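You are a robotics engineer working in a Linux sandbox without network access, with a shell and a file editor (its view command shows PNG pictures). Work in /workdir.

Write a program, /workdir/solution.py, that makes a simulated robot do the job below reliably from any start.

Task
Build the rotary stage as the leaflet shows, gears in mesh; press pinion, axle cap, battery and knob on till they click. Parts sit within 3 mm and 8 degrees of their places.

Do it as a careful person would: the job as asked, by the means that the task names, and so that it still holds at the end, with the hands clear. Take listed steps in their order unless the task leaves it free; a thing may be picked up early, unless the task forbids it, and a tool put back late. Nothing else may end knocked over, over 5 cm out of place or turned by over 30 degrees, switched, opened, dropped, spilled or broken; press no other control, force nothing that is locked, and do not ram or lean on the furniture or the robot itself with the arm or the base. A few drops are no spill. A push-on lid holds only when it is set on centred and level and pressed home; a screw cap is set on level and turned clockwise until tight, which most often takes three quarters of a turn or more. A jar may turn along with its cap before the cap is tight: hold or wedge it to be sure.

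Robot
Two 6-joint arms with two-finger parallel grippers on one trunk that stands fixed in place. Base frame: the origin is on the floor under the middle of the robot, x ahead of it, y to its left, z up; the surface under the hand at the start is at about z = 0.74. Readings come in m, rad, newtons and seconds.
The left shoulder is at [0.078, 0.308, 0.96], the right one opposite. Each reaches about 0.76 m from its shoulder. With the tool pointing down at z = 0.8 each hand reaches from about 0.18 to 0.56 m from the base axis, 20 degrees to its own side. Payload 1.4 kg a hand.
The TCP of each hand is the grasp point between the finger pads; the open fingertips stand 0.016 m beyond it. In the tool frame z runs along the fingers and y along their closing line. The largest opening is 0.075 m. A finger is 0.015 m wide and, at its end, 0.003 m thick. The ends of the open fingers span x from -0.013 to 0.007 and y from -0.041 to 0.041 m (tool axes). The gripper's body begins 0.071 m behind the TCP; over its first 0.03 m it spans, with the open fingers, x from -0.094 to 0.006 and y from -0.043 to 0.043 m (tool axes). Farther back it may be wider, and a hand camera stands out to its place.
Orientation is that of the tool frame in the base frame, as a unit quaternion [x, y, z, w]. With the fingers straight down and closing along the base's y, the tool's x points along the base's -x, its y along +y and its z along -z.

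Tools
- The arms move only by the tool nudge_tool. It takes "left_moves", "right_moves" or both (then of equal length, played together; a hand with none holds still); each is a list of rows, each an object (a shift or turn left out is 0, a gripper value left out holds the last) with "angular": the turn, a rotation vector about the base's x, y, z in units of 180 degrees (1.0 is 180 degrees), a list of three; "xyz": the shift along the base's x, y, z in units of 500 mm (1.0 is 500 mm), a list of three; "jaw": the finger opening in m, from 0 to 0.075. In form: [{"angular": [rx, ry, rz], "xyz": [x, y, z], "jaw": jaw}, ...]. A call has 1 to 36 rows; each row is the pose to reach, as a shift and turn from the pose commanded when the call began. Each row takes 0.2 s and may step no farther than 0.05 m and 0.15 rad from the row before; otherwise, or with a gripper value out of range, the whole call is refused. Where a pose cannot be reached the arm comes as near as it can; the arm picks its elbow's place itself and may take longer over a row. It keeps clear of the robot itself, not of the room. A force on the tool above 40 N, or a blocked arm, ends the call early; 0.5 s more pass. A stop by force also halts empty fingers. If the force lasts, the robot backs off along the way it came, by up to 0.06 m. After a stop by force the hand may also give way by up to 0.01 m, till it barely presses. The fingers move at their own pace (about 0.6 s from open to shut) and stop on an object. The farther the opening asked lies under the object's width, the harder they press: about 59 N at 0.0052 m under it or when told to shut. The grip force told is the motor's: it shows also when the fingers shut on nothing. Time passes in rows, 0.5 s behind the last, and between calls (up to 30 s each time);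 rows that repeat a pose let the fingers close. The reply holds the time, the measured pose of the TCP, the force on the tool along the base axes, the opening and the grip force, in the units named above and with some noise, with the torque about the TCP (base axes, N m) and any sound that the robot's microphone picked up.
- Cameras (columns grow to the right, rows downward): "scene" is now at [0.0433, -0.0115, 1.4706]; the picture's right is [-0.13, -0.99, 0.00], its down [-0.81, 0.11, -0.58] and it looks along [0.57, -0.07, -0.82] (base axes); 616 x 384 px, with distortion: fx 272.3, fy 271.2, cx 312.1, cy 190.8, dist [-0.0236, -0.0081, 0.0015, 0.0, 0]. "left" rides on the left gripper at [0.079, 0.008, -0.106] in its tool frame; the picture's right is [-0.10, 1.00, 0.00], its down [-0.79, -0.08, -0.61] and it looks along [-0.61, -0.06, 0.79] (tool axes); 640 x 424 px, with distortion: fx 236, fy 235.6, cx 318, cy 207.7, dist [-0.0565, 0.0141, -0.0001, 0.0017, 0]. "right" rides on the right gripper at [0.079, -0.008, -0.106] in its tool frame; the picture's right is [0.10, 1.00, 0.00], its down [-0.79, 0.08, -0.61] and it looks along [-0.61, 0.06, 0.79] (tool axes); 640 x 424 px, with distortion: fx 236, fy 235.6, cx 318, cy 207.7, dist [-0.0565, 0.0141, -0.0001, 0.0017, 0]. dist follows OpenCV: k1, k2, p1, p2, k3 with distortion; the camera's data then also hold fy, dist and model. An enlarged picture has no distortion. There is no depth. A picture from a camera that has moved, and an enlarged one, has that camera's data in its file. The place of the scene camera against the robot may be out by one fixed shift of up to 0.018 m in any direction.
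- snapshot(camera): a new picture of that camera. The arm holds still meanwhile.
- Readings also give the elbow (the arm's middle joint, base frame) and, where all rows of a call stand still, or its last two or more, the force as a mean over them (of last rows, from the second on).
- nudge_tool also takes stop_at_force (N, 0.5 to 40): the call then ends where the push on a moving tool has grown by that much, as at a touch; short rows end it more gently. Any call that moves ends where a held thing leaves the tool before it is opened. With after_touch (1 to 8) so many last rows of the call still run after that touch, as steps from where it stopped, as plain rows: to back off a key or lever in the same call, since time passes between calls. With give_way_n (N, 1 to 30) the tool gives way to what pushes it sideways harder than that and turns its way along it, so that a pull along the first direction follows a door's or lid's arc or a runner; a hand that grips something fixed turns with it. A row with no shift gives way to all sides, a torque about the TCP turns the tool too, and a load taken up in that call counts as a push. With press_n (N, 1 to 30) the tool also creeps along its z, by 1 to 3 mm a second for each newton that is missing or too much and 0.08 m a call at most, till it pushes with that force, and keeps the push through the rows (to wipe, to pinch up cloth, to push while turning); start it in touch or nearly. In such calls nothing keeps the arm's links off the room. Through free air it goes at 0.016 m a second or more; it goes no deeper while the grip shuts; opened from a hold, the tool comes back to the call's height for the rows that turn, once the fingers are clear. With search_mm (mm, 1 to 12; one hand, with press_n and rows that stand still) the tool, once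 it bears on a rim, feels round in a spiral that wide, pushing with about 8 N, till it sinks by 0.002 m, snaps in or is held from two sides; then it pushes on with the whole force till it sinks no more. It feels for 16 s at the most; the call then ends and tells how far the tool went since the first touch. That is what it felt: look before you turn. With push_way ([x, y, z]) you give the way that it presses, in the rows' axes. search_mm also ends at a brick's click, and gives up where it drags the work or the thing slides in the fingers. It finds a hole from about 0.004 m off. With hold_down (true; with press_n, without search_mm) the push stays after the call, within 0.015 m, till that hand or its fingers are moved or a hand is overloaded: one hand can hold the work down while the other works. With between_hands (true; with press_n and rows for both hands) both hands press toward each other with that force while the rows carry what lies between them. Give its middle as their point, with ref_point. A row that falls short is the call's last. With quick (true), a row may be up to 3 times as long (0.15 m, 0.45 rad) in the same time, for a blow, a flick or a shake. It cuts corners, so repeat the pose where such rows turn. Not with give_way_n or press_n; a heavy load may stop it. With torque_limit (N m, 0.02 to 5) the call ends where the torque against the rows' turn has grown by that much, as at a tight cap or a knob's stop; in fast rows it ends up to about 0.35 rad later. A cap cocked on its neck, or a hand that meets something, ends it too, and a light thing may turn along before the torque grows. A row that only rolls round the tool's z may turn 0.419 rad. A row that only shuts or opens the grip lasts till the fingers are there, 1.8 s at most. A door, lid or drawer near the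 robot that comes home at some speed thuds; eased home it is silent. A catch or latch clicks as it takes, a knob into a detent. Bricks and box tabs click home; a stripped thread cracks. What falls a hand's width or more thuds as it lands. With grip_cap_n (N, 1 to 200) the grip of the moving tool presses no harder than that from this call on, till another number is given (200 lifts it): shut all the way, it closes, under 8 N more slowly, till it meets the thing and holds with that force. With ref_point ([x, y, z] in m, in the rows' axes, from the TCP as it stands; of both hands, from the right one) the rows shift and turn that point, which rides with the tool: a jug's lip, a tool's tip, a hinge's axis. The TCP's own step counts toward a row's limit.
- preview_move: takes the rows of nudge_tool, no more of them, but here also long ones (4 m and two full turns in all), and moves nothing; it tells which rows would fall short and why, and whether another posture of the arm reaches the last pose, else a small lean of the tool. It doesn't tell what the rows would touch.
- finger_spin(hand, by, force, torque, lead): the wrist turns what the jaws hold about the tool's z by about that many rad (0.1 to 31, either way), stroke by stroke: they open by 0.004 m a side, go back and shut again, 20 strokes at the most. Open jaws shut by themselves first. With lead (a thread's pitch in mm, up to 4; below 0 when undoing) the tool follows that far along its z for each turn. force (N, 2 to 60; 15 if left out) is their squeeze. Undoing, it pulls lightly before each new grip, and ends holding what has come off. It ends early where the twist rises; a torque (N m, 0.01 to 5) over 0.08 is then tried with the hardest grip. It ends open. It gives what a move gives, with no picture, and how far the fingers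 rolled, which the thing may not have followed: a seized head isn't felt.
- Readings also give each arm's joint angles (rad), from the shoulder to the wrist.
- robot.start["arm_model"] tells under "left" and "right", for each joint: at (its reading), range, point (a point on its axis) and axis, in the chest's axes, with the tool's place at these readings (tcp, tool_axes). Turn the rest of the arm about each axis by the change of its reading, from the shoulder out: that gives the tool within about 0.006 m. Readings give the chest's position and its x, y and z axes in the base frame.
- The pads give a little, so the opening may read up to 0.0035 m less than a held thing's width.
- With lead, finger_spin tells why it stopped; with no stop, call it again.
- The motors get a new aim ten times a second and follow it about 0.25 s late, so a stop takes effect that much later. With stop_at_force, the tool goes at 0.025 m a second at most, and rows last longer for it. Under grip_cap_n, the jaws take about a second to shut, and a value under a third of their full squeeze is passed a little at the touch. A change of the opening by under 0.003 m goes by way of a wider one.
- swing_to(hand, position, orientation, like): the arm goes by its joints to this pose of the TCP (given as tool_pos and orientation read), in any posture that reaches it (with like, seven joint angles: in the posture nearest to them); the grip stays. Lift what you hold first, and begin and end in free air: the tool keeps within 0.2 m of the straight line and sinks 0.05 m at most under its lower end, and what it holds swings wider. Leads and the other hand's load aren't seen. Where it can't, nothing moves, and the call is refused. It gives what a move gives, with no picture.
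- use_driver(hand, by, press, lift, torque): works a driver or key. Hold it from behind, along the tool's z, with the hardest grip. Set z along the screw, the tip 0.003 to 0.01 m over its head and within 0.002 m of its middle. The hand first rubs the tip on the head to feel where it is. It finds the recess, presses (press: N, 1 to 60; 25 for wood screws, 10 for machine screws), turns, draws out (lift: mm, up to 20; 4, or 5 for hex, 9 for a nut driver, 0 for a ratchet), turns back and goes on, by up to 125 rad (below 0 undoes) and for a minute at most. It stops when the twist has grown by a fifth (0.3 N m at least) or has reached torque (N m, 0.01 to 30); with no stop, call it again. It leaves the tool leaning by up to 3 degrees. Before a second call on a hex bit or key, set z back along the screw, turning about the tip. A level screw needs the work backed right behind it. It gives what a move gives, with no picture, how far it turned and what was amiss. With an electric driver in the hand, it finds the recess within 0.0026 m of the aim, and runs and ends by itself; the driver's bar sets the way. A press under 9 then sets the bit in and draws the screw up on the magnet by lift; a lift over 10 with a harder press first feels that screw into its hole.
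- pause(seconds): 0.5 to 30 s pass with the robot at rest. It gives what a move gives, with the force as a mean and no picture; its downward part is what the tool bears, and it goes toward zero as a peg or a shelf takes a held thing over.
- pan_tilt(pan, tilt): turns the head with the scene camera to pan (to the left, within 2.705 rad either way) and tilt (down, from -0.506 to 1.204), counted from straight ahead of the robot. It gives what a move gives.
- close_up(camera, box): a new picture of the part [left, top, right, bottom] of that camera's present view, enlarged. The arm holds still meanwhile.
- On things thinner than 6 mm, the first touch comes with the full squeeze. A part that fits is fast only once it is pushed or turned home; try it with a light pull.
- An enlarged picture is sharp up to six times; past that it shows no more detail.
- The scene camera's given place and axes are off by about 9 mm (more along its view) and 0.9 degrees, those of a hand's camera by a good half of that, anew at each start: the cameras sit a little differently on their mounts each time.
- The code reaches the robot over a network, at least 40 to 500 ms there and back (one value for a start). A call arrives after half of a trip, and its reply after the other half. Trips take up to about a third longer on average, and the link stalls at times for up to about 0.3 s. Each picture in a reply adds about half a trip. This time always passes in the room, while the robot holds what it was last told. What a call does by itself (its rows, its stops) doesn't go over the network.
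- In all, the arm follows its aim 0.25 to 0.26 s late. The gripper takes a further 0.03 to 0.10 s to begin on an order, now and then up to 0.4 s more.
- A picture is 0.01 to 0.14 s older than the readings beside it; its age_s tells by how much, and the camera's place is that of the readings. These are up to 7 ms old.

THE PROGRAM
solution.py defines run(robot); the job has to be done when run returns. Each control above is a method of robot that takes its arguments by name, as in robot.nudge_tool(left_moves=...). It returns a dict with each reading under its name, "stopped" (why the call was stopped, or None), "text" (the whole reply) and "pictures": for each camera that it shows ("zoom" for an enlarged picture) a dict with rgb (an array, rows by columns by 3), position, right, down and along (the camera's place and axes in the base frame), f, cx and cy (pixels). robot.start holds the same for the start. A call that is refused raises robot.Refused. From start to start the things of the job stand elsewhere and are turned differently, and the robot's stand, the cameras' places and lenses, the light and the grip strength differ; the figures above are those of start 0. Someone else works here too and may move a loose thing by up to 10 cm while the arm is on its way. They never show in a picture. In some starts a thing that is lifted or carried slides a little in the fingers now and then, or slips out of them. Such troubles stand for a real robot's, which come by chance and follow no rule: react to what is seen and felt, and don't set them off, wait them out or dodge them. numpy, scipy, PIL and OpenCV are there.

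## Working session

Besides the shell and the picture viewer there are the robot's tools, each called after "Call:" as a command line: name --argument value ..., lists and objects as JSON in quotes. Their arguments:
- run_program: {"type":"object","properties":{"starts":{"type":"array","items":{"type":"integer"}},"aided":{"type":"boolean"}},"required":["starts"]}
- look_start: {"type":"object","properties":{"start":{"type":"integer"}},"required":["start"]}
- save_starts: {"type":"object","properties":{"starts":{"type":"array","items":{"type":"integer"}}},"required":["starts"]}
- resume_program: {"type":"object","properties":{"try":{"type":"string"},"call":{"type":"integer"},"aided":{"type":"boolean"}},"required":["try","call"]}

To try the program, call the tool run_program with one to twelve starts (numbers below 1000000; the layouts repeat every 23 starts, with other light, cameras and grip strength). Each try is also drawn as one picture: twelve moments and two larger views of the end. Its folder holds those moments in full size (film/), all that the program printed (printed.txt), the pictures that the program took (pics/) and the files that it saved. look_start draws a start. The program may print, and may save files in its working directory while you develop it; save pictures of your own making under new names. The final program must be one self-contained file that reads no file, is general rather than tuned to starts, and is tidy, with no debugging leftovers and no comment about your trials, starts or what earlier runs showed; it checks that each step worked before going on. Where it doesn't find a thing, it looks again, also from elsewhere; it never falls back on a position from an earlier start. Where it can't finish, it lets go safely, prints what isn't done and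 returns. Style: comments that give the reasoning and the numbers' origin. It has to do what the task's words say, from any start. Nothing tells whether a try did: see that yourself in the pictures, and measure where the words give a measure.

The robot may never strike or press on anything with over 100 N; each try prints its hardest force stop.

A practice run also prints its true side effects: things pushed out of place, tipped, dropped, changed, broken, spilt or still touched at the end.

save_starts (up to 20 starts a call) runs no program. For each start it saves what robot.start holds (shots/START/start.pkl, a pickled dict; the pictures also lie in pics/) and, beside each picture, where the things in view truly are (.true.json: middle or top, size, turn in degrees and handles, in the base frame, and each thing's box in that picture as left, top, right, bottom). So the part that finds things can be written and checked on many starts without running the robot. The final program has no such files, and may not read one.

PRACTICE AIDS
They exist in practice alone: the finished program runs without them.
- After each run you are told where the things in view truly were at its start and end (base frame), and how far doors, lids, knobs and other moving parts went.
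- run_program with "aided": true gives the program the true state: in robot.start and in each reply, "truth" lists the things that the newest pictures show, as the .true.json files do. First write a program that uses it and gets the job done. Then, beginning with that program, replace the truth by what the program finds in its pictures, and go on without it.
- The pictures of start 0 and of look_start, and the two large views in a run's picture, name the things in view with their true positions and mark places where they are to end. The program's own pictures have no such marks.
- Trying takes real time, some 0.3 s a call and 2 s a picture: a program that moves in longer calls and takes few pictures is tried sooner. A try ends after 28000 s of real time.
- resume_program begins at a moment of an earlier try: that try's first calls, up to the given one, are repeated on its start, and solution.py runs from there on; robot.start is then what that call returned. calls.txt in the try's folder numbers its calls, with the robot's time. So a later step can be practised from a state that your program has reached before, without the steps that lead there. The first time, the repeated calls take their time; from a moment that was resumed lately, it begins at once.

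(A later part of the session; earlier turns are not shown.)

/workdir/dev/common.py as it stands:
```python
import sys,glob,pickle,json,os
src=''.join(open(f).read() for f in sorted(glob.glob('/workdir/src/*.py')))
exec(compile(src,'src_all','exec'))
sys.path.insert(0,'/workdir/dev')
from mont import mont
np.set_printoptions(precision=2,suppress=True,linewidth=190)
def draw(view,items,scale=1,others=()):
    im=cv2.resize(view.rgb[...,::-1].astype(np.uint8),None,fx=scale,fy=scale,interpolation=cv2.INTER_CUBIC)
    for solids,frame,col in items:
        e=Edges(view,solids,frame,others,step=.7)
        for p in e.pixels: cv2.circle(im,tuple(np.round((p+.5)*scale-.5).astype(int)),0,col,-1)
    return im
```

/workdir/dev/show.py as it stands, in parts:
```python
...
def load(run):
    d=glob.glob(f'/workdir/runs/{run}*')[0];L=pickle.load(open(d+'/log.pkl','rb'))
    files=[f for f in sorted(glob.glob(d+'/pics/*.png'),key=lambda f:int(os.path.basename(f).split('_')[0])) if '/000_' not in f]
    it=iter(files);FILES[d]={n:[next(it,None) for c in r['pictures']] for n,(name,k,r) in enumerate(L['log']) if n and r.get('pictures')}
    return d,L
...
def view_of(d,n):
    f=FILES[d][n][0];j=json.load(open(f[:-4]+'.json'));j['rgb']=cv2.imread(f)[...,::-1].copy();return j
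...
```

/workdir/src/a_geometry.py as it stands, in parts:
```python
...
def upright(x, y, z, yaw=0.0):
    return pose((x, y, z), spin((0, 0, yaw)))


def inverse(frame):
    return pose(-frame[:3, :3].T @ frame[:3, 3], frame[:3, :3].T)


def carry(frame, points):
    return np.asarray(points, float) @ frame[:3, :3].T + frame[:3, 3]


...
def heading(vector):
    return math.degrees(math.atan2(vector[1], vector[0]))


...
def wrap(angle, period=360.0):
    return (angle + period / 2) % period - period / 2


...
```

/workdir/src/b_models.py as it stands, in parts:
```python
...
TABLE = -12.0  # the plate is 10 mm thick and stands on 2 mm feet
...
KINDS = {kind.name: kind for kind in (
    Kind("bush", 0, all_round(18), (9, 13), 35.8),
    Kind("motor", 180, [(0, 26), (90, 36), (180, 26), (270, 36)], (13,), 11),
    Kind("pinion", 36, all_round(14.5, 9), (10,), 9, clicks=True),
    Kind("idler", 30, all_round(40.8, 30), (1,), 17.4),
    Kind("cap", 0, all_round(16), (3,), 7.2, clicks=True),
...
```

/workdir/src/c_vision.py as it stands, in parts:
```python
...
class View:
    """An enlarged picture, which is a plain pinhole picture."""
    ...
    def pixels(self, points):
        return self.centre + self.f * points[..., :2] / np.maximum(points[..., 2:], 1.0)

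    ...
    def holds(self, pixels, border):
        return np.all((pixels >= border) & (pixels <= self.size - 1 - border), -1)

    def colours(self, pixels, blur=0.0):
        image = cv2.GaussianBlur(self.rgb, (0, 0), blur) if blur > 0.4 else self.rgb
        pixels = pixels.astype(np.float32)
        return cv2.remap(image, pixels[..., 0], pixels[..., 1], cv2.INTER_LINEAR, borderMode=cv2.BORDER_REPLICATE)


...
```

View /workdir/pics/m.png

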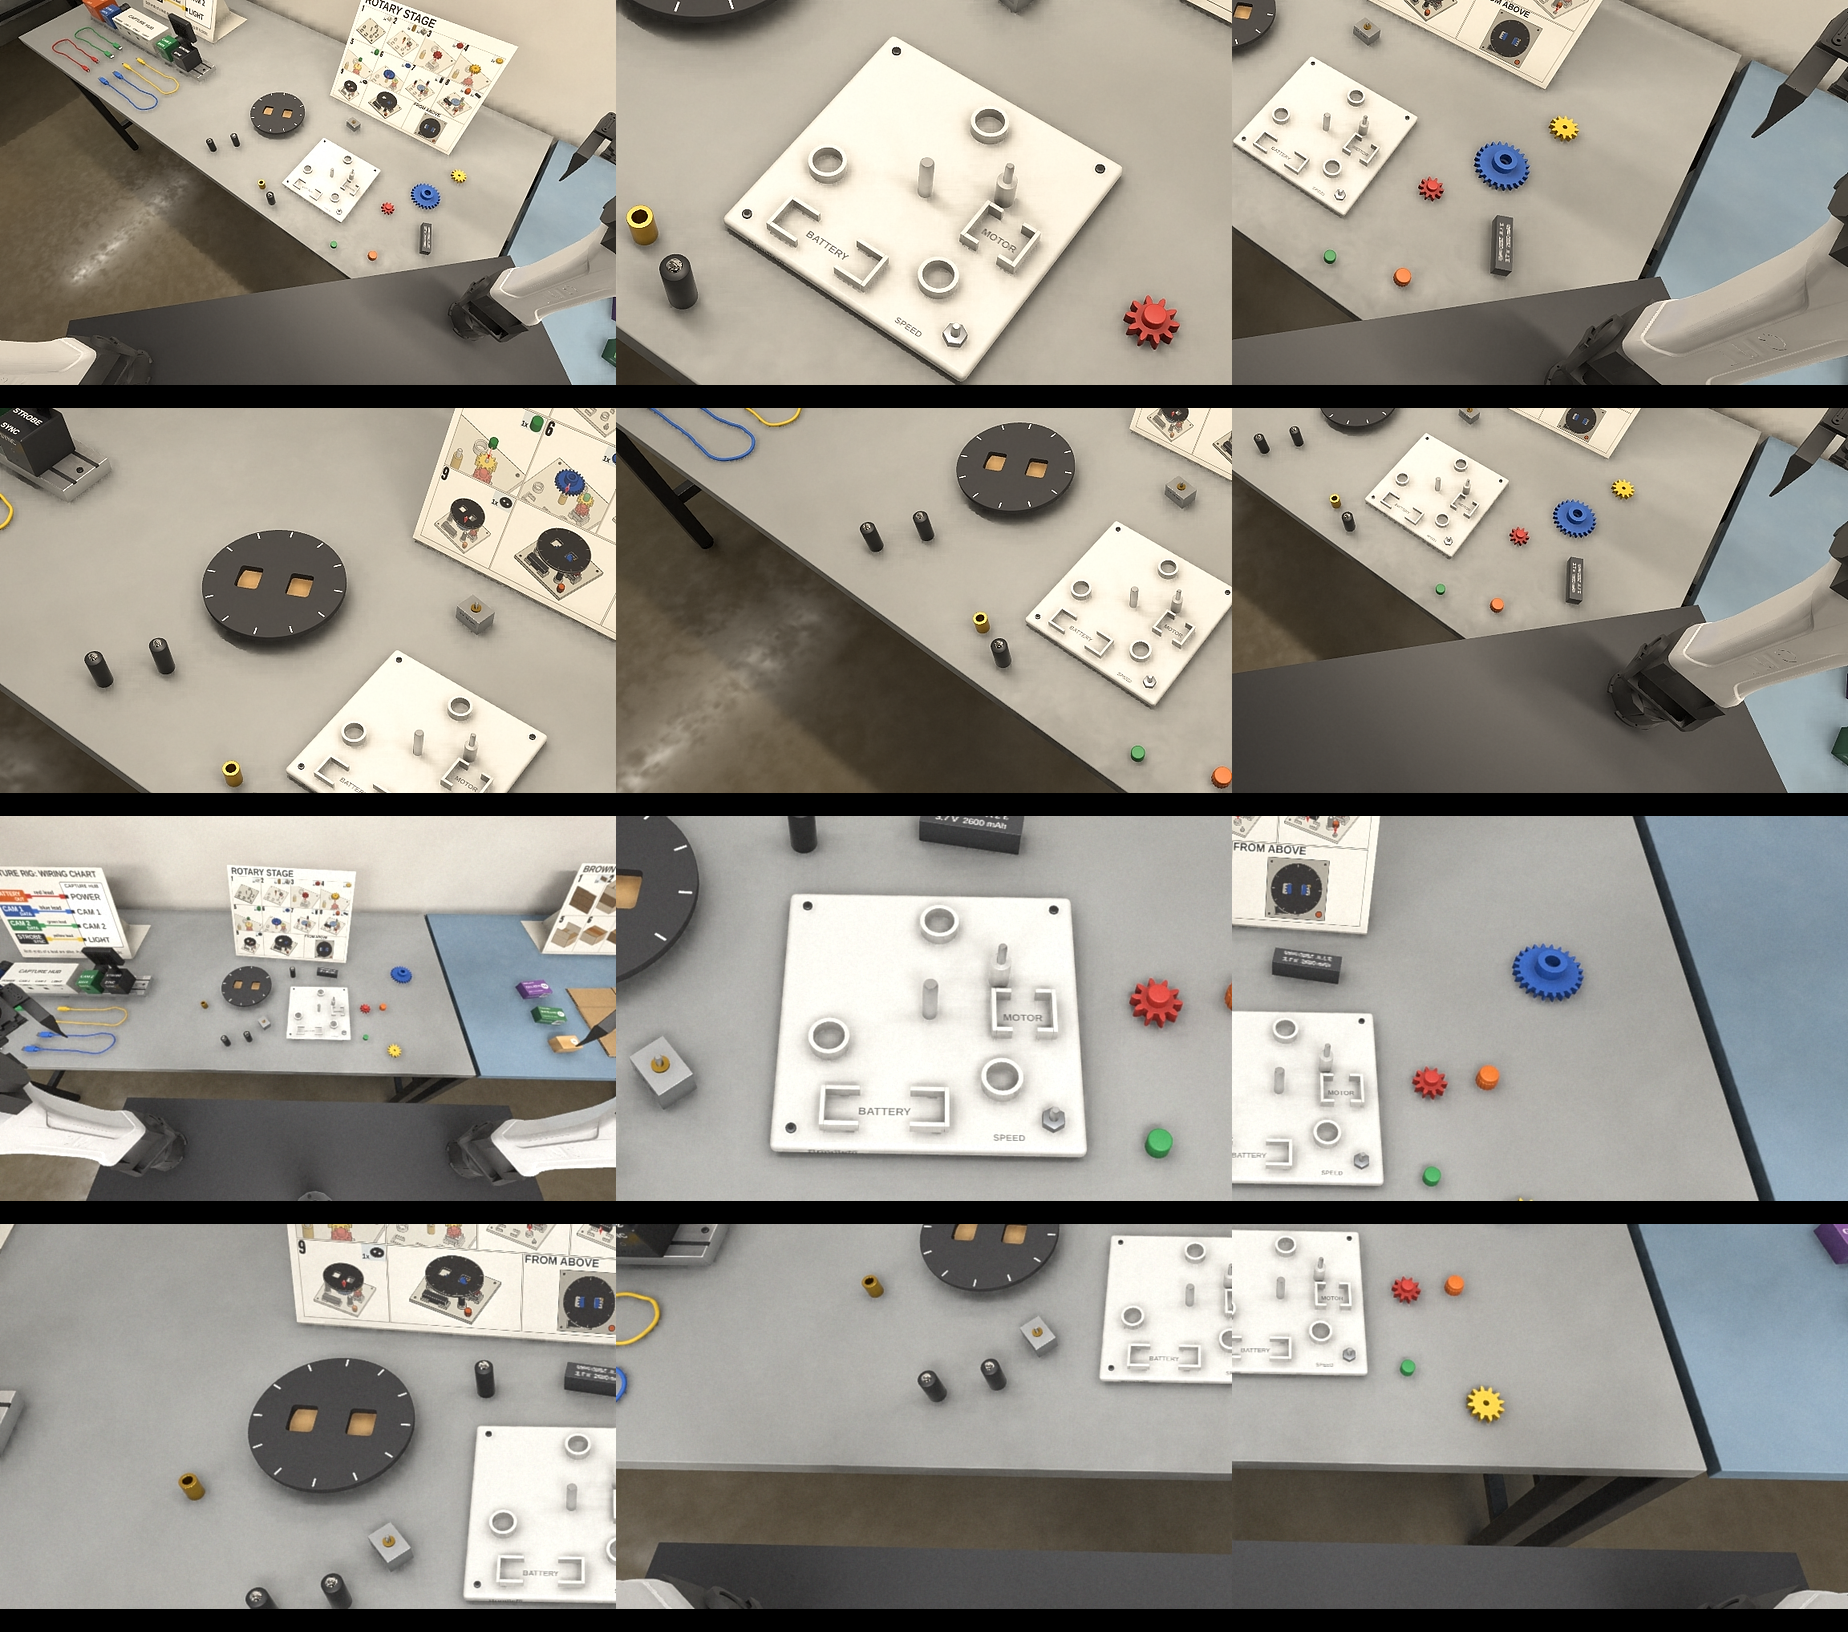

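```bash
cd /workdir && python3 - <<'E'
import sys;sys.path.insert(0,'dev')
from show import *
NAMES={'roller post':'post','brass bush':'bush','gear motor':'motor','yellow idler gear':'idler','blue drive gear':'gear','stage platter':'platter','red pinion':'pinion','axle cap':'cap','stage battery':'battery','speed knob':'knob'}
from collections import defaultdict
P=defaultdict(list)
for s in range(23):
    T={}
    for f in glob.glob(f'/workdir/shots/{s}/pics/*.true.json'):
        j=json.load(open(f)); j=j if isinstance(j,list) else j.get('things',j)
        for t in j: T[t['name']+str(t['centre'])]=t
    b=[t for t in T.values() if t['name']=='stage base'][0]
    W=inverse(upright(b['centre'][0]*1e3,b['centre'][1]*1e3,752,b['yaw']))
    for t in T.values():
        P[t['name']].append(carry(W,1e3*np.array(t['centre'])))
    P['robot'].append([*W[:2,3],heading(W[:3,0])])
for k,v in P.items(): print(k,len(v),np.min(v,0),np.max(v,0))
print(t)
E
```

```text
roller post 69 [-417. -185.   12.] [147. 170.  12.]
brass bush 23 [-445. -158.    0.] [106. 180.   0.]
gear motor 23 [-173. -170.    4.] [378.   194.45   4.  ]
yellow idler gear 23 [  27. -139.   -7.] [401. 237.  -7.]
blue drive gear 23 [167.   -84.15   0.  ] [368. 242.   0.]
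stage platter 23 [-274.  -25.    7.] [-224.   90.    7.]
red pinion 23 [ -27.58 -149.2    -3.  ] [363. 191.  -3.]
axle cap 23 [-186. -163.   -6.] [363. 221.  -6.]
stage battery 23 [  29.   -154.86    0.  ] [370.52 229.     0.  ]
speed knob 23 [-159. -160.   -4.] [317. 189.  -4.]
stage base 23 [-0. -0. 15.] [ 0.  0. 15.]
rotary stage leaflet 2 [-79.2  336.58 121.  ] [ 19.09 358.5  121.  ]
robot 23 [-304.76 -618.     45.  ] [ 294.86 -367.7   135.  ]
platter rest 21 [-274.  -25.   -2.] [-224.   90.   -2.]
beech test block 11 [ 740. -105.    5.] [ 740. -105.    5.]
bouillon box 8 [740.  -5.   4.] [740.  -5.   4.]
{'name': 'bouillon box', 'centre': [0.463, -0.695, 0.756], 'size': [0.075, 0.046, 0.032], 'yaw': -96.0, 'tilt': 0, 'foot_top_z': [0.74, 0.772]}
```

Call:
run_program --starts '[31,33,35,36,38,41,44,45]' --aided true

```text
start 31: the program ran to its end; ended at 9 s after 8 calls; force stops 0; side effects: none; picture: runs/009_start31/film.png
truly, at the start (base frame, m): roller post middle [0.335, 0.257, 0.764], turned -108.0 degrees; roller post middle [0.377, 0.456, 0.764], turned 177.0 degrees; roller post middle [0.408, 0.503, 0.764], turned 124.0 degrees; brass bush middle [0.31, 0.105, 0.752], turned 176.0 degrees; gear motor middle [0.625, 0.141, 0.756], turned 179.0 degrees; yellow idler gear middle [0.467, -0.028, 0.745], turned 171.0 degrees; blue drive gear middle [0.638, -0.17, 0.752], turned -161.0 degrees; stage platter middle [0.537, 0.465, 0.759], turned -101.0 degrees; red pinion middle [0.378, -0.05, 0.749], turned 121.0 degrees; axle cap middle [0.318, -0.168, 0.746], turned 23.0 degrees; stage battery middle [0.533, -0.079, 0.752], turned -90.0 degrees; speed knob middle [0.308, 0.165, 0.748], turned 113.0 degrees; beech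 test block middle [0.363, -0.545, 0.757], turned -85.0 degrees; stage base middle [0.468, 0.195, 0.767], turned -90.0 degrees; bouillon box middle [0.463, -0.545, 0.756], turned -96.0 degrees; gelatin box middle [0.568, -0.545, 0.755], turned -82.0 degrees
truly, at the end (base frame, m): roller post middle [0.335, 0.257, 0.764], turned -108.0 degrees; roller post middle [0.377, 0.456, 0.764], turned 177.0 degrees; roller post middle [0.408, 0.503, 0.764], turned 124.0 degrees; brass bush middle [0.31, 0.105, 0.752], turned 176.0 degrees; gear motor middle [0.625, 0.141, 0.756], turned 179.0 degrees; yellow idler gear middle [0.467, -0.028, 0.745], turned 171.0 degrees; blue drive gear middle [0.638, -0.17, 0.752], turned -161.0 degrees; stage platter middle [0.537, 0.465, 0.759], turned -101.0 degrees; red pinion middle [0.378, -0.05, 0.749], turned 121.0 degrees; axle cap middle [0.318, -0.168, 0.746], turned 23.0 degrees; stage battery middle [0.533, -0.079, 0.752], turned -90.0 degrees; speed knob middle [0.308, 0.165, 0.748], turned 113.0 degrees; beech test block middle [0.363, -0.545, 0.757], turned -85.0 degrees; bouillon box middle [0.463, -0.545, 0.756], turned -96.0 degrees; brown carton left bottom flap middle [0.373, -0.745, 0.748], turned to 0.0 degrees (shut 90.0, open 0.0); brown carton front bottom flap middle [0.369, -0.78, 0.742], turned to 0.0 degrees (shut 90.0, open 0.0)
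truly, parts that move: brown carton left bottom flap turns from 90 (shut) to 0 (open) degrees: 0 at the start, 0 to 0 on the way, 0 at the end; brown carton front bottom flap turns from 90 (shut) to 0 (open) degrees: 0 at the start, 0 to 0 on the way, 0 at the end

start 33: the program ran to its end; ended at 10 s after 8 calls; force stops 0; side effects: none; picture: runs/009_start33/film.png
truly, at the start (base frame, m): roller post middle [0.497, 0.069, 0.764], turned -47.0 degrees; roller post middle [0.593, 0.077, 0.764], turned 13.0 degrees; roller post middle [0.69, 0.203, 0.764], turned -129.0 degrees; brass bush middle [0.634, 0.185, 0.752], turned -118.0 degrees; gear motor middle [0.223, -0.328, 0.756], turned -138.0 degrees; yellow idler gear middle [0.355, -0.205, 0.745], turned 168.0 degrees; blue drive gear middle [0.55, -0.392, 0.752], turned -24.0 degrees; stage platter middle [0.751, 0.025, 0.759], turned -126.0 degrees; red pinion middle [0.453, 0.003, 0.749], turned -86.0 degrees; axle cap middle [0.302, -0.233, 0.746], turned -122.0 degrees; stage battery middle [0.342, -0.449, 0.752], turned -141.0 degrees; speed knob middle [0.428, -0.24, 0.748], turned -93.0 degrees; stage base middle [0.539, -0.122, 0.767], turned -135.0 degrees
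truly, at the end (base frame, m): roller post middle [0.497, 0.069, 0.764], turned -47.0 degrees; roller post middle [0.593, 0.077, 0.764], turned 13.0 degrees; roller post middle [0.69, 0.203, 0.764], turned -129.0 degrees; brass bush middle [0.634, 0.185, 0.752], turned -118.0 degrees; gear motor middle [0.223, -0.328, 0.756], turned -138.0 degrees; yellow idler gear middle [0.355, -0.205, 0.745], turned 168.0 degrees; blue drive gear middle [0.55, -0.392, 0.752], turned -24.0 degrees; stage platter middle [0.751, 0.025, 0.759], turned -126.0 degrees; red pinion middle [0.453, 0.003, 0.749], turned -86.0 degrees; axle cap middle [0.302, -0.233, 0.746], turned -122.0 degrees; stage battery middle [0.342, -0.449, 0.752], turned -141.0 degrees; speed knob middle [0.428, -0.24, 0.748], turned -93.0 degrees; gelatin box middle [0.087, -0.716, 0.755], turned -127.0 degrees; bouillon box middle [0.013, -0.642, 0.756], turned -141.0 degrees; beech test block middle [-0.058, -0.571, 0.757], turned -130.0 degrees

start 35: the program ran to its end; ended at 12 s after 8 calls; force stops 0; side effects: none; picture: runs/009_start35/film.png
truly, at the start (base frame, m): roller post middle [0.313, 0.013, 0.764], turned -169.0 degrees; roller post middle [0.259, 0.094, 0.764], turned 124.0 degrees; roller post middle [0.341, -0.024, 0.764], turned 58.0 degrees; brass bush middle [0.491, 0.22, 0.752], turned 81.0 degrees; gear motor middle [0.604, -0.089, 0.756], turned -99.0 degrees; yellow idler gear middle [0.713, -0.204, 0.745], turned 106.0 degrees; blue drive gear middle [0.714, -0.007, 0.752], turned 10.0 degrees; stage platter middle [0.346, 0.259, 0.759], turned -36.0 degrees; red pinion middle [0.51, -0.173, 0.749], turned 17.0 degrees; axle cap middle [0.402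, -0.101, 0.746], turned 24.0 degrees; stage battery middle [0.575, -0.273, 0.752], turned -22.0 degrees; speed knob middle [0.542, -0.12, 0.748], turned 83.0 degrees; platter rest middle [0.346, 0.259, 0.75], turned -46.0 degrees; stage base middle [0.476, 0.045, 0.767], turned -45.0 degrees
truly, at the end (base frame, m): roller post middle [0.313, 0.013, 0.764], turned -169.0 degrees; roller post middle [0.259, 0.094, 0.764], turned 124.0 degrees; roller post middle [0.341, -0.024, 0.764], turned 58.0 degrees; brass bush middle [0.491, 0.22, 0.752], turned 81.0 degrees; gear motor middle [0.604, -0.089, 0.756], turned -99.0 degrees; yellow idler gear middle [0.713, -0.204, 0.745], turned 106.0 degrees; blue drive gear middle [0.714, -0.007, 0.752], turned 10.0 degrees; stage platter middle [0.346, 0.259, 0.759], turned -36.0 degrees; red pinion middle [0.51, -0.173, 0.749], turned 17.0 degrees; axle cap middle [0.402, -0.101, 0.746], turned 24.0 degrees; stage battery middle [0.575, -0.273, 0.752], turned -22.0 degrees; speed knob middle [0.542, -0.12, 0.748], turned 83.0 degrees; platter rest middle [0.346, 0.259, 0.75], turned -46.0 degrees

start 36: the program ran to its end; ended at 14 s after 8 calls; force stops 0; side effects: none; picture: runs/009_start36/film.png
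truly, at the start (base frame, m): roller post middle [0.264, 0.052, 0.764], turned 78.0 degrees; roller post middle [0.307, -0.02, 0.764], turned -12.0 degrees; roller post middle [0.24, 0.476, 0.764], turned -130.0 degrees; brass bush middle [0.482, 0.24, 0.752], turned -106.0 degrees; gear motor middle [0.245, 0.157, 0.756], turned 160.0 degrees; yellow idler gear middle [0.491, -0.031, 0.745], turned 166.0 degrees; blue drive gear middle [0.586, -0.185, 0.752], turned 115.0 degrees; stage platter middle [0.291, 0.325, 0.759], turned -35.0 degrees; red pinion middle [0.7, -0.069, 0.749], turned 36.0 degrees; axle cap middle [0.383, -0.051, 0.746], turned 69.0 degrees; stage battery middle [0.566, 0.02, 0.752], turned -83.0 degrees; speed knob middle [0.553, -0.058, 0.748], turned 19.0 degrees; stage base middle [0.405, 0.115, 0.767], turned -45.0 degrees; platter rest middle [0.291, 0.325, 0.75], turned -45.0 degrees; rotary stage leaflet middle [0.587, 0.409, 0.873], turned -38.0 degrees
truly, at the end (base frame, m): roller post middle [0.264, 0.052, 0.764], turned 78.0 degrees; roller post middle [0.307, -0.02, 0.764], turned -12.0 degrees; roller post middle [0.24, 0.476, 0.764], turned -130.0 degrees; brass bush middle [0.482, 0.24, 0.752], turned -106.0 degrees; gear motor middle [0.245, 0.157, 0.756], turned 160.0 degrees; yellow idler gear middle [0.491, -0.031, 0.745], turned 166.0 degrees; blue drive gear middle [0.586, -0.185, 0.752], turned 115.0 degrees; stage platter middle [0.291, 0.325, 0.759], turned -35.0 degrees; red pinion middle [0.7, -0.069, 0.749], turned 36.0 degrees; axle cap middle [0.383, -0.051, 0.746], turned 69.0 degrees; stage battery middle [0.566, 0.02, 0.752], turned -83.0 degrees; speed knob middle [0.553, -0.058, 0.748], turned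 19.0 degrees; platter rest middle [0.291, 0.325, 0.75], turned -45.0 degrees; rotary stage leaflet middle [0.587, 0.409, 0.873], turned -38.0 degrees

start 38: the program ran to its end; ended at 8 s after 8 calls; force stops 0; side effects: none; picture: runs/009_start38/film.png
truly, at the start (base frame, m): roller post middle [0.256, 0.546, 0.764], turned 14.0 degrees; roller post middle [0.359, 0.518, 0.764], turned 150.0 degrees; roller post middle [0.278, 0.271, 0.764], turned 81.0 degrees; brass bush middle [0.305, 0.566, 0.752], turned 161.0 degrees; gear motor middle [0.602, 0.344, 0.756], turned 116.0 degrees; yellow idler gear middle [0.3, 0.045, 0.745], turned -86.0 degrees; blue drive gear middle [0.445, -0.123, 0.752], turned 91.0 degrees; stage platter middle [0.506, 0.496, 0.759], turned -69.0 degrees; red pinion middle [0.432, 0.008, 0.749], turned -144.0 degrees; axle cap middle [0.639, 0.005, 0.746], turned -54.0 degrees; stage battery middle [0.596, 0.162, 0.752], turned 67.0 degrees; speed knob middle [0.331, 0.404, 0.748], turned -37.0 degrees; beech test block middle [0.313, -0.495, 0.757], turned -85.0 degrees; bouillon box middle [0.413, -0.495, 0.756], turned -96.0 degrees; stage base middle [0.418, 0.245, 0.767], turned -90.0 degrees; platter rest middle [0.506, 0.496, 0.75], turned -79.0 degrees
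truly, at the end (base frame, m): roller post middle [0.256, 0.546, 0.764], turned 14.0 degrees; roller post middle [0.359, 0.518, 0.764], turned 150.0 degrees; roller post middle [0.278, 0.271, 0.764], turned 81.0 degrees; brass bush middle [0.305, 0.566, 0.752], turned 161.0 degrees; gear motor middle [0.602, 0.344, 0.756], turned 116.0 degrees; yellow idler gear middle [0.3, 0.045, 0.745], turned -86.0 degrees; blue drive gear middle [0.445, -0.123, 0.752], turned 91.0 degrees; stage platter middle [0.506, 0.496, 0.759], turned -69.0 degrees; red pinion middle [0.432, 0.008, 0.749], turned -144.0 degrees; axle cap middle [0.639, 0.005, 0.746], turned -54.0 degrees; stage battery middle [0.596, 0.162, 0.752], turned 67.0 degrees; speed knob middle [0.331, 0.404, 0.748], turned -37.0 degrees; beech test block middle [0.313, -0.495, 0.757], turned -85.0 degrees; bouillon box middle [0.413, -0.495, 0.756], turned -96.0 degrees; brown carton left bottom flap middle [0.323, -0.695, 0.748], turned to 0.0 degrees (shut 90.0, open 0.0); brown carton front bottom flap middle [0.319, -0.73, 0.742], turned to 0.0 degrees (shut 90.0, open 0.0)
truly, parts that move: brown carton left bottom flap turns from 90 (shut) to 0 (open) degrees: 0 at the start, 0 to 0 on the way, 0 at the end; brown carton front bottom flap turns from 90 (shut) to 0 (open) degrees: 0 at the start, 0 to 0 on the way, 0 at the end

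start 41: the program ran to its end; ended at 10 s after 8 calls; force stops 0; side effects: none; picture: runs/009_start41/film.png
truly, at the start (base frame, m): roller post middle [0.475, 0.123, 0.764], turned -78.0 degrees; roller post middle [0.46, 0.049, 0.764], turned 103.0 degrees; roller post middle [0.47, -0.065, 0.764], turned 112.0 degrees; brass bush middle [0.483, 0.195, 0.752], turned -76.0 degrees; gear motor middle [0.572, -0.361, 0.756], turned -82.0 degrees; yellow idler gear middle [0.726, -0.358, 0.745], turned 172.0 degrees; blue drive gear middle [0.721, -0.223, 0.752], turned -180.0 degrees; stage platter middle [0.673, 0.17, 0.759], turned -80.0 degrees; red pinion middle [0.645, -0.413, 0.749], turned -140.0 degrees; axle cap middle [0.525, -0.264, 0.746], turned -165.0 degrees; stage battery middle [0.5, -0.343, 0.752], turned 12.0 degrees; speed knob middle [0.464, -0.235, 0.748], turned 26.0 degrees; stage base middle [0.618, -0.055, 0.767], turned -90.0 degrees; platter rest middle [0.673, 0.17, 0.75], turned -90.0 degrees
truly, at the end (base frame, m): roller post middle [0.475, 0.123, 0.764], turned -78.0 degrees; roller post middle [0.46, 0.049, 0.764], turned 103.0 degrees; roller post middle [0.47, -0.065, 0.764], turned 112.0 degrees; brass bush middle [0.483, 0.195, 0.752], turned -76.0 degrees; gear motor middle [0.572, -0.361, 0.756], turned -82.0 degrees; yellow idler gear middle [0.726, -0.358, 0.745], turned 172.0 degrees; blue drive gear middle [0.721, -0.223, 0.752], turned -180.0 degrees; stage platter middle [0.673, 0.17, 0.759], turned -80.0 degrees; red pinion middle [0.645, -0.413, 0.749], turned -140.0 degrees; axle cap middle [0.525, -0.264, 0.746], turned -165.0 degrees; stage battery middle [0.5, -0.343,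 0.752], turned 12.0 degrees; speed knob middle [0.464, -0.235, 0.748], turned 26.0 degrees

start 44: the program ran to its end; ended at 10 s after 8 calls; force stops 0; side effects: none; picture: runs/009_start44/film.png
truly, at the start (base frame, m): roller post middle [0.394, 0.217, 0.764], turned 124.0 degrees; roller post middle [0.444, -0.142, 0.764], turned 112.0 degrees; brass bush middle [0.477, 0.278, 0.752], turned -80.0 degrees; gear motor middle [0.53, -0.299, 0.756], turned -13.0 degrees; yellow idler gear middle [0.474, -0.211, 0.745], turned 86.0 degrees; blue drive gear middle [0.752, -0.172, 0.752], turned 12.0 degrees; stage platter middle [0.628, 0.235, 0.759], turned -75.0 degrees; red pinion middle [0.716, -0.01, 0.749], turned 112.0 degrees; axle cap middle [0.405, -0.221, 0.746], turned 156.0 degrees; stage battery middle [0.593, -0.365, 0.752], turned -95.0 degrees; speed knob middle [0.427, 0.133, 0.748], turned -130.0 degrees; beech test block middle [0.463, -0.745, 0.757], turned -85.0 degrees; stage base middle [0.568, -0.005, 0.767], turned -90.0 degrees; platter rest middle [0.628, 0.235, 0.75], turned -85.0 degrees
truly, at the end (base frame, m): roller post middle [0.533, 0.381, 0.764], turned 15.0 degrees; roller post middle [0.394, 0.217, 0.764], turned 124.0 degrees; roller post middle [0.444, -0.142, 0.764], turned 112.0 degrees; brass bush middle [0.477, 0.278, 0.752], turned -80.0 degrees; gear motor middle [0.53, -0.299, 0.756], turned -13.0 degrees; yellow idler gear middle [0.474, -0.211, 0.745], turned 86.0 degrees; blue drive gear middle [0.752, -0.172, 0.752], turned 12.0 degrees; stage platter middle [0.628, 0.235, 0.759], turned -75.0 degrees; red pinion middle [0.716, -0.01, 0.749], turned 112.0 degrees; axle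 cap middle [0.405, -0.221, 0.746], turned 156.0 degrees; stage battery middle [0.593, -0.365, 0.752], turned -95.0 degrees; speed knob middle [0.427, 0.133, 0.748], turned -130.0 degrees; beech test block middle [0.463, -0.745, 0.757], turned -85.0 degrees

start 45: the program ran to its end; ended at 9 s after 8 calls; force stops 0; side effects: none; picture: runs/009_start45/film.png
truly, at the start (base frame, m): roller post middle [0.445, 0.437, 0.764], turned 79.0 degrees; roller post middle [0.366, 0.415, 0.764], turned -59.0 degrees; roller post middle [0.333, 0.223, 0.764], turned 100.0 degrees; brass bush middle [0.504, 0.413, 0.752], turned -32.0 degrees; gear motor middle [0.611, 0.015, 0.756], turned -128.0 degrees; yellow idler gear middle [0.537, -0.13, 0.745], turned 84.0 degrees; blue drive gear middle [0.71, -0.232, 0.752], turned 177.0 degrees; stage platter middle [0.524, 0.274, 0.759], turned -88.0 degrees; red pinion middle [0.627, -0.253, 0.749], turned -88.0 degrees; axle cap middle [0.36, -0.217, 0.746], turned 169.0 degrees; stage battery middle [0.499, -0.202, 0.752], turned 18.0 degrees; speed knob middle [0.372, -0.118, 0.748], turned -122.0 degrees; platter rest middle [0.524, 0.274, 0.75], turned -98.0 degrees; stage base middle [0.468, 0.045, 0.767], turned -90.0 degrees; beech test block middle [0.363, -0.695, 0.757], turned -85.0 degrees; bouillon box middle [0.463, -0.695, 0.756], turned -96.0 degrees
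truly, at the end (base frame, m): roller post middle [0.445, 0.437, 0.764], turned 79.0 degrees; roller post middle [0.366, 0.415, 0.764], turned -59.0 degrees; roller post middle [0.333, 0.223, 0.764], turned 100.0 degrees; brass bush middle [0.504, 0.413, 0.752], turned -32.0 degrees; gear motor middle [0.611, 0.015, 0.756], turned -128.0 degrees; yellow idler gear middle [0.537, -0.13, 0.745], turned 84.0 degrees; blue drive gear middle [0.71, -0.232, 0.752], turned 177.0 degrees; stage platter middle [0.524, 0.274, 0.759], turned -88.0 degrees; red pinion middle [0.627, -0.253, 0.749], turned -88.0 degrees; axle cap middle [0.36, -0.217, 0.746], turned 169.0 degrees; stage battery middle [0.499, -0.202, 0.752], turned 18.0 degrees; speed knob middle [0.372, -0.118, 0.748], turned -122.0 degrees; beech test block middle [0.363, -0.695, 0.757], turned -85.0 degrees; bouillon box middle [0.463, -0.695, 0.756], turned -96.0 degrees; gelatin box middle [0.568, -0.695, 0.755], turned -82.0 degrees
```

```bash
cd /workdir && tail -qn 2 runs/009*/notes.txt | sed 's/np.float64//g' && python3 - <<'E'
import sys;sys.path.insert(0,'dev')
from show import *
NAMES={'roller post':'post','brass bush':'bush','gear motor':'motor','yellow idler gear':'idler','blue drive gear':'gear','stage platter':'platter','red pinion':'pinion','axle cap':'cap','stage battery':'battery','speed knob':'knob'}
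from collections import defaultdict
C=defaultdict(list)
for dd in sorted(glob.glob('runs/00[89]_*')):
    d,L=load(os.path.basename(dd));info=L['log'][-1][2];W=info['W'];cam=info['camera']
    for n in (5,6,7,8):
        v=View(view_of(d,n));v.camera=cam
        g=np.array([(x,y,TABLE) for x in range(-500,500,15) for y in range(-220,240,15)]);px=v.pixels(carry(inverse(cam),g));tab=np.median(v.colours(px[v.holds(px,0)][None])[0],0)
        hsv=cv2.cvtColor(v.rgb/tab.astype(np.float32),cv2.COLOR_RGB2HSV)
        for t in L['log'][n][2]['truth']:
            if t['name'] in NAMES:
                k=KINDS[NAMES[t['name']]];c=carry(W,1e3*np.array(t['centre']))
                if k.name=='motor': c[2]=11
                if k.name=='platter': c+= (0,50,5)
                p=v.pixels(carry(inverse(cam),c))
                if v.holds(p,10):
                    x,y=np.round(p).astype(int);patch=hsv[y-4:y+5,x-4:x+5].reshape(-1,3).copy()
                    patch[:,0]=wrap(patch[:,0]-120)+120
                    if k.name=='motor': patch=patch[np.argsort(-patch[:,1])[:20]]
                    C[k.name].append(np.median(patch,0))
for k,v in C.items(): print(k,len(v),np.min(v,0),np.median(v,0),np.max(v,0))
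E
```

```text
[4] base [(0.43), (0.42), (0.43), (0.97)]
[4] err [  9.  -15.5  -5. ] -0.3942051469628213
[4] base [(0.45), (0.44), (0.97), (0.41)]
[4] err [-10.4  12.2  -1.9] 0.4424295944153464
[4] base [(0.47), (0.44), (0.46), (0.94)]
[4] err [ 1.3  2.3 -0.4] -0.08627059150327501
[4] base [(0.46), (0.46), (0.46), (0.96)]
[4] err [-13.2  -0.8   0.7] -0.29189576863293715
[4] base [(0.46), (0.43), (0.48), (0.96)]
[4] err [-2.5  9.4 -9. ] 0.42410778203153304
[4] base [(0.47), (0.47), (0.48), (0.98)]
[4] err [15.2 11.3  5.4] -0.5994532934080404
[4] base [(0.45), (0.46), (0.45), (0.98)]
[4] err [-12.2  20.1 -14.7] -0.2865866197872168
[4] base [(0.45), (0.46), (0.47), (0.97)]
[4] err [15.6 -8.  11.6] 0.44514342217900765
motor 32 [32.19  0.27  0.5 ] [39.93  0.64  0.82] [49.05  0.73  1.45]
idler 30 [43.94  0.6   1.38] [46.18  0.73  1.52] [50.6   0.81  1.63]
gear 29 [220.07   0.62   0.76] [221.04   0.67   1.15] [221.67   0.81   1.26]
pinion 33 [2.53 0.58 0.8 ] [3.01 0.66 1.08] [3.49 0.78 1.32]
cap 29 [130.42   0.37   0.84] [133.81   0.5    0.99] [135.36   0.59   1.08]
battery 33 [213.18   0.02   0.31] [231.01   0.03   0.56] [247.08   0.04   0.73]
knob 32 [19.64  0.58  1.13] [21.36  0.7   1.46] [22.9   0.77  1.55]
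post 92 [3.24 0.02 0.21] [140.33   0.03   0.26] [251.31   0.05   0.45]
bush 36 [39.88  0.59  0.6 ] [41.33  0.74  0.69] [42.84  0.86  0.9 ]
platter 26 [-49.26   0.02   0.41] [248.47   0.03   0.43] [268.53   0.04   0.46]
```

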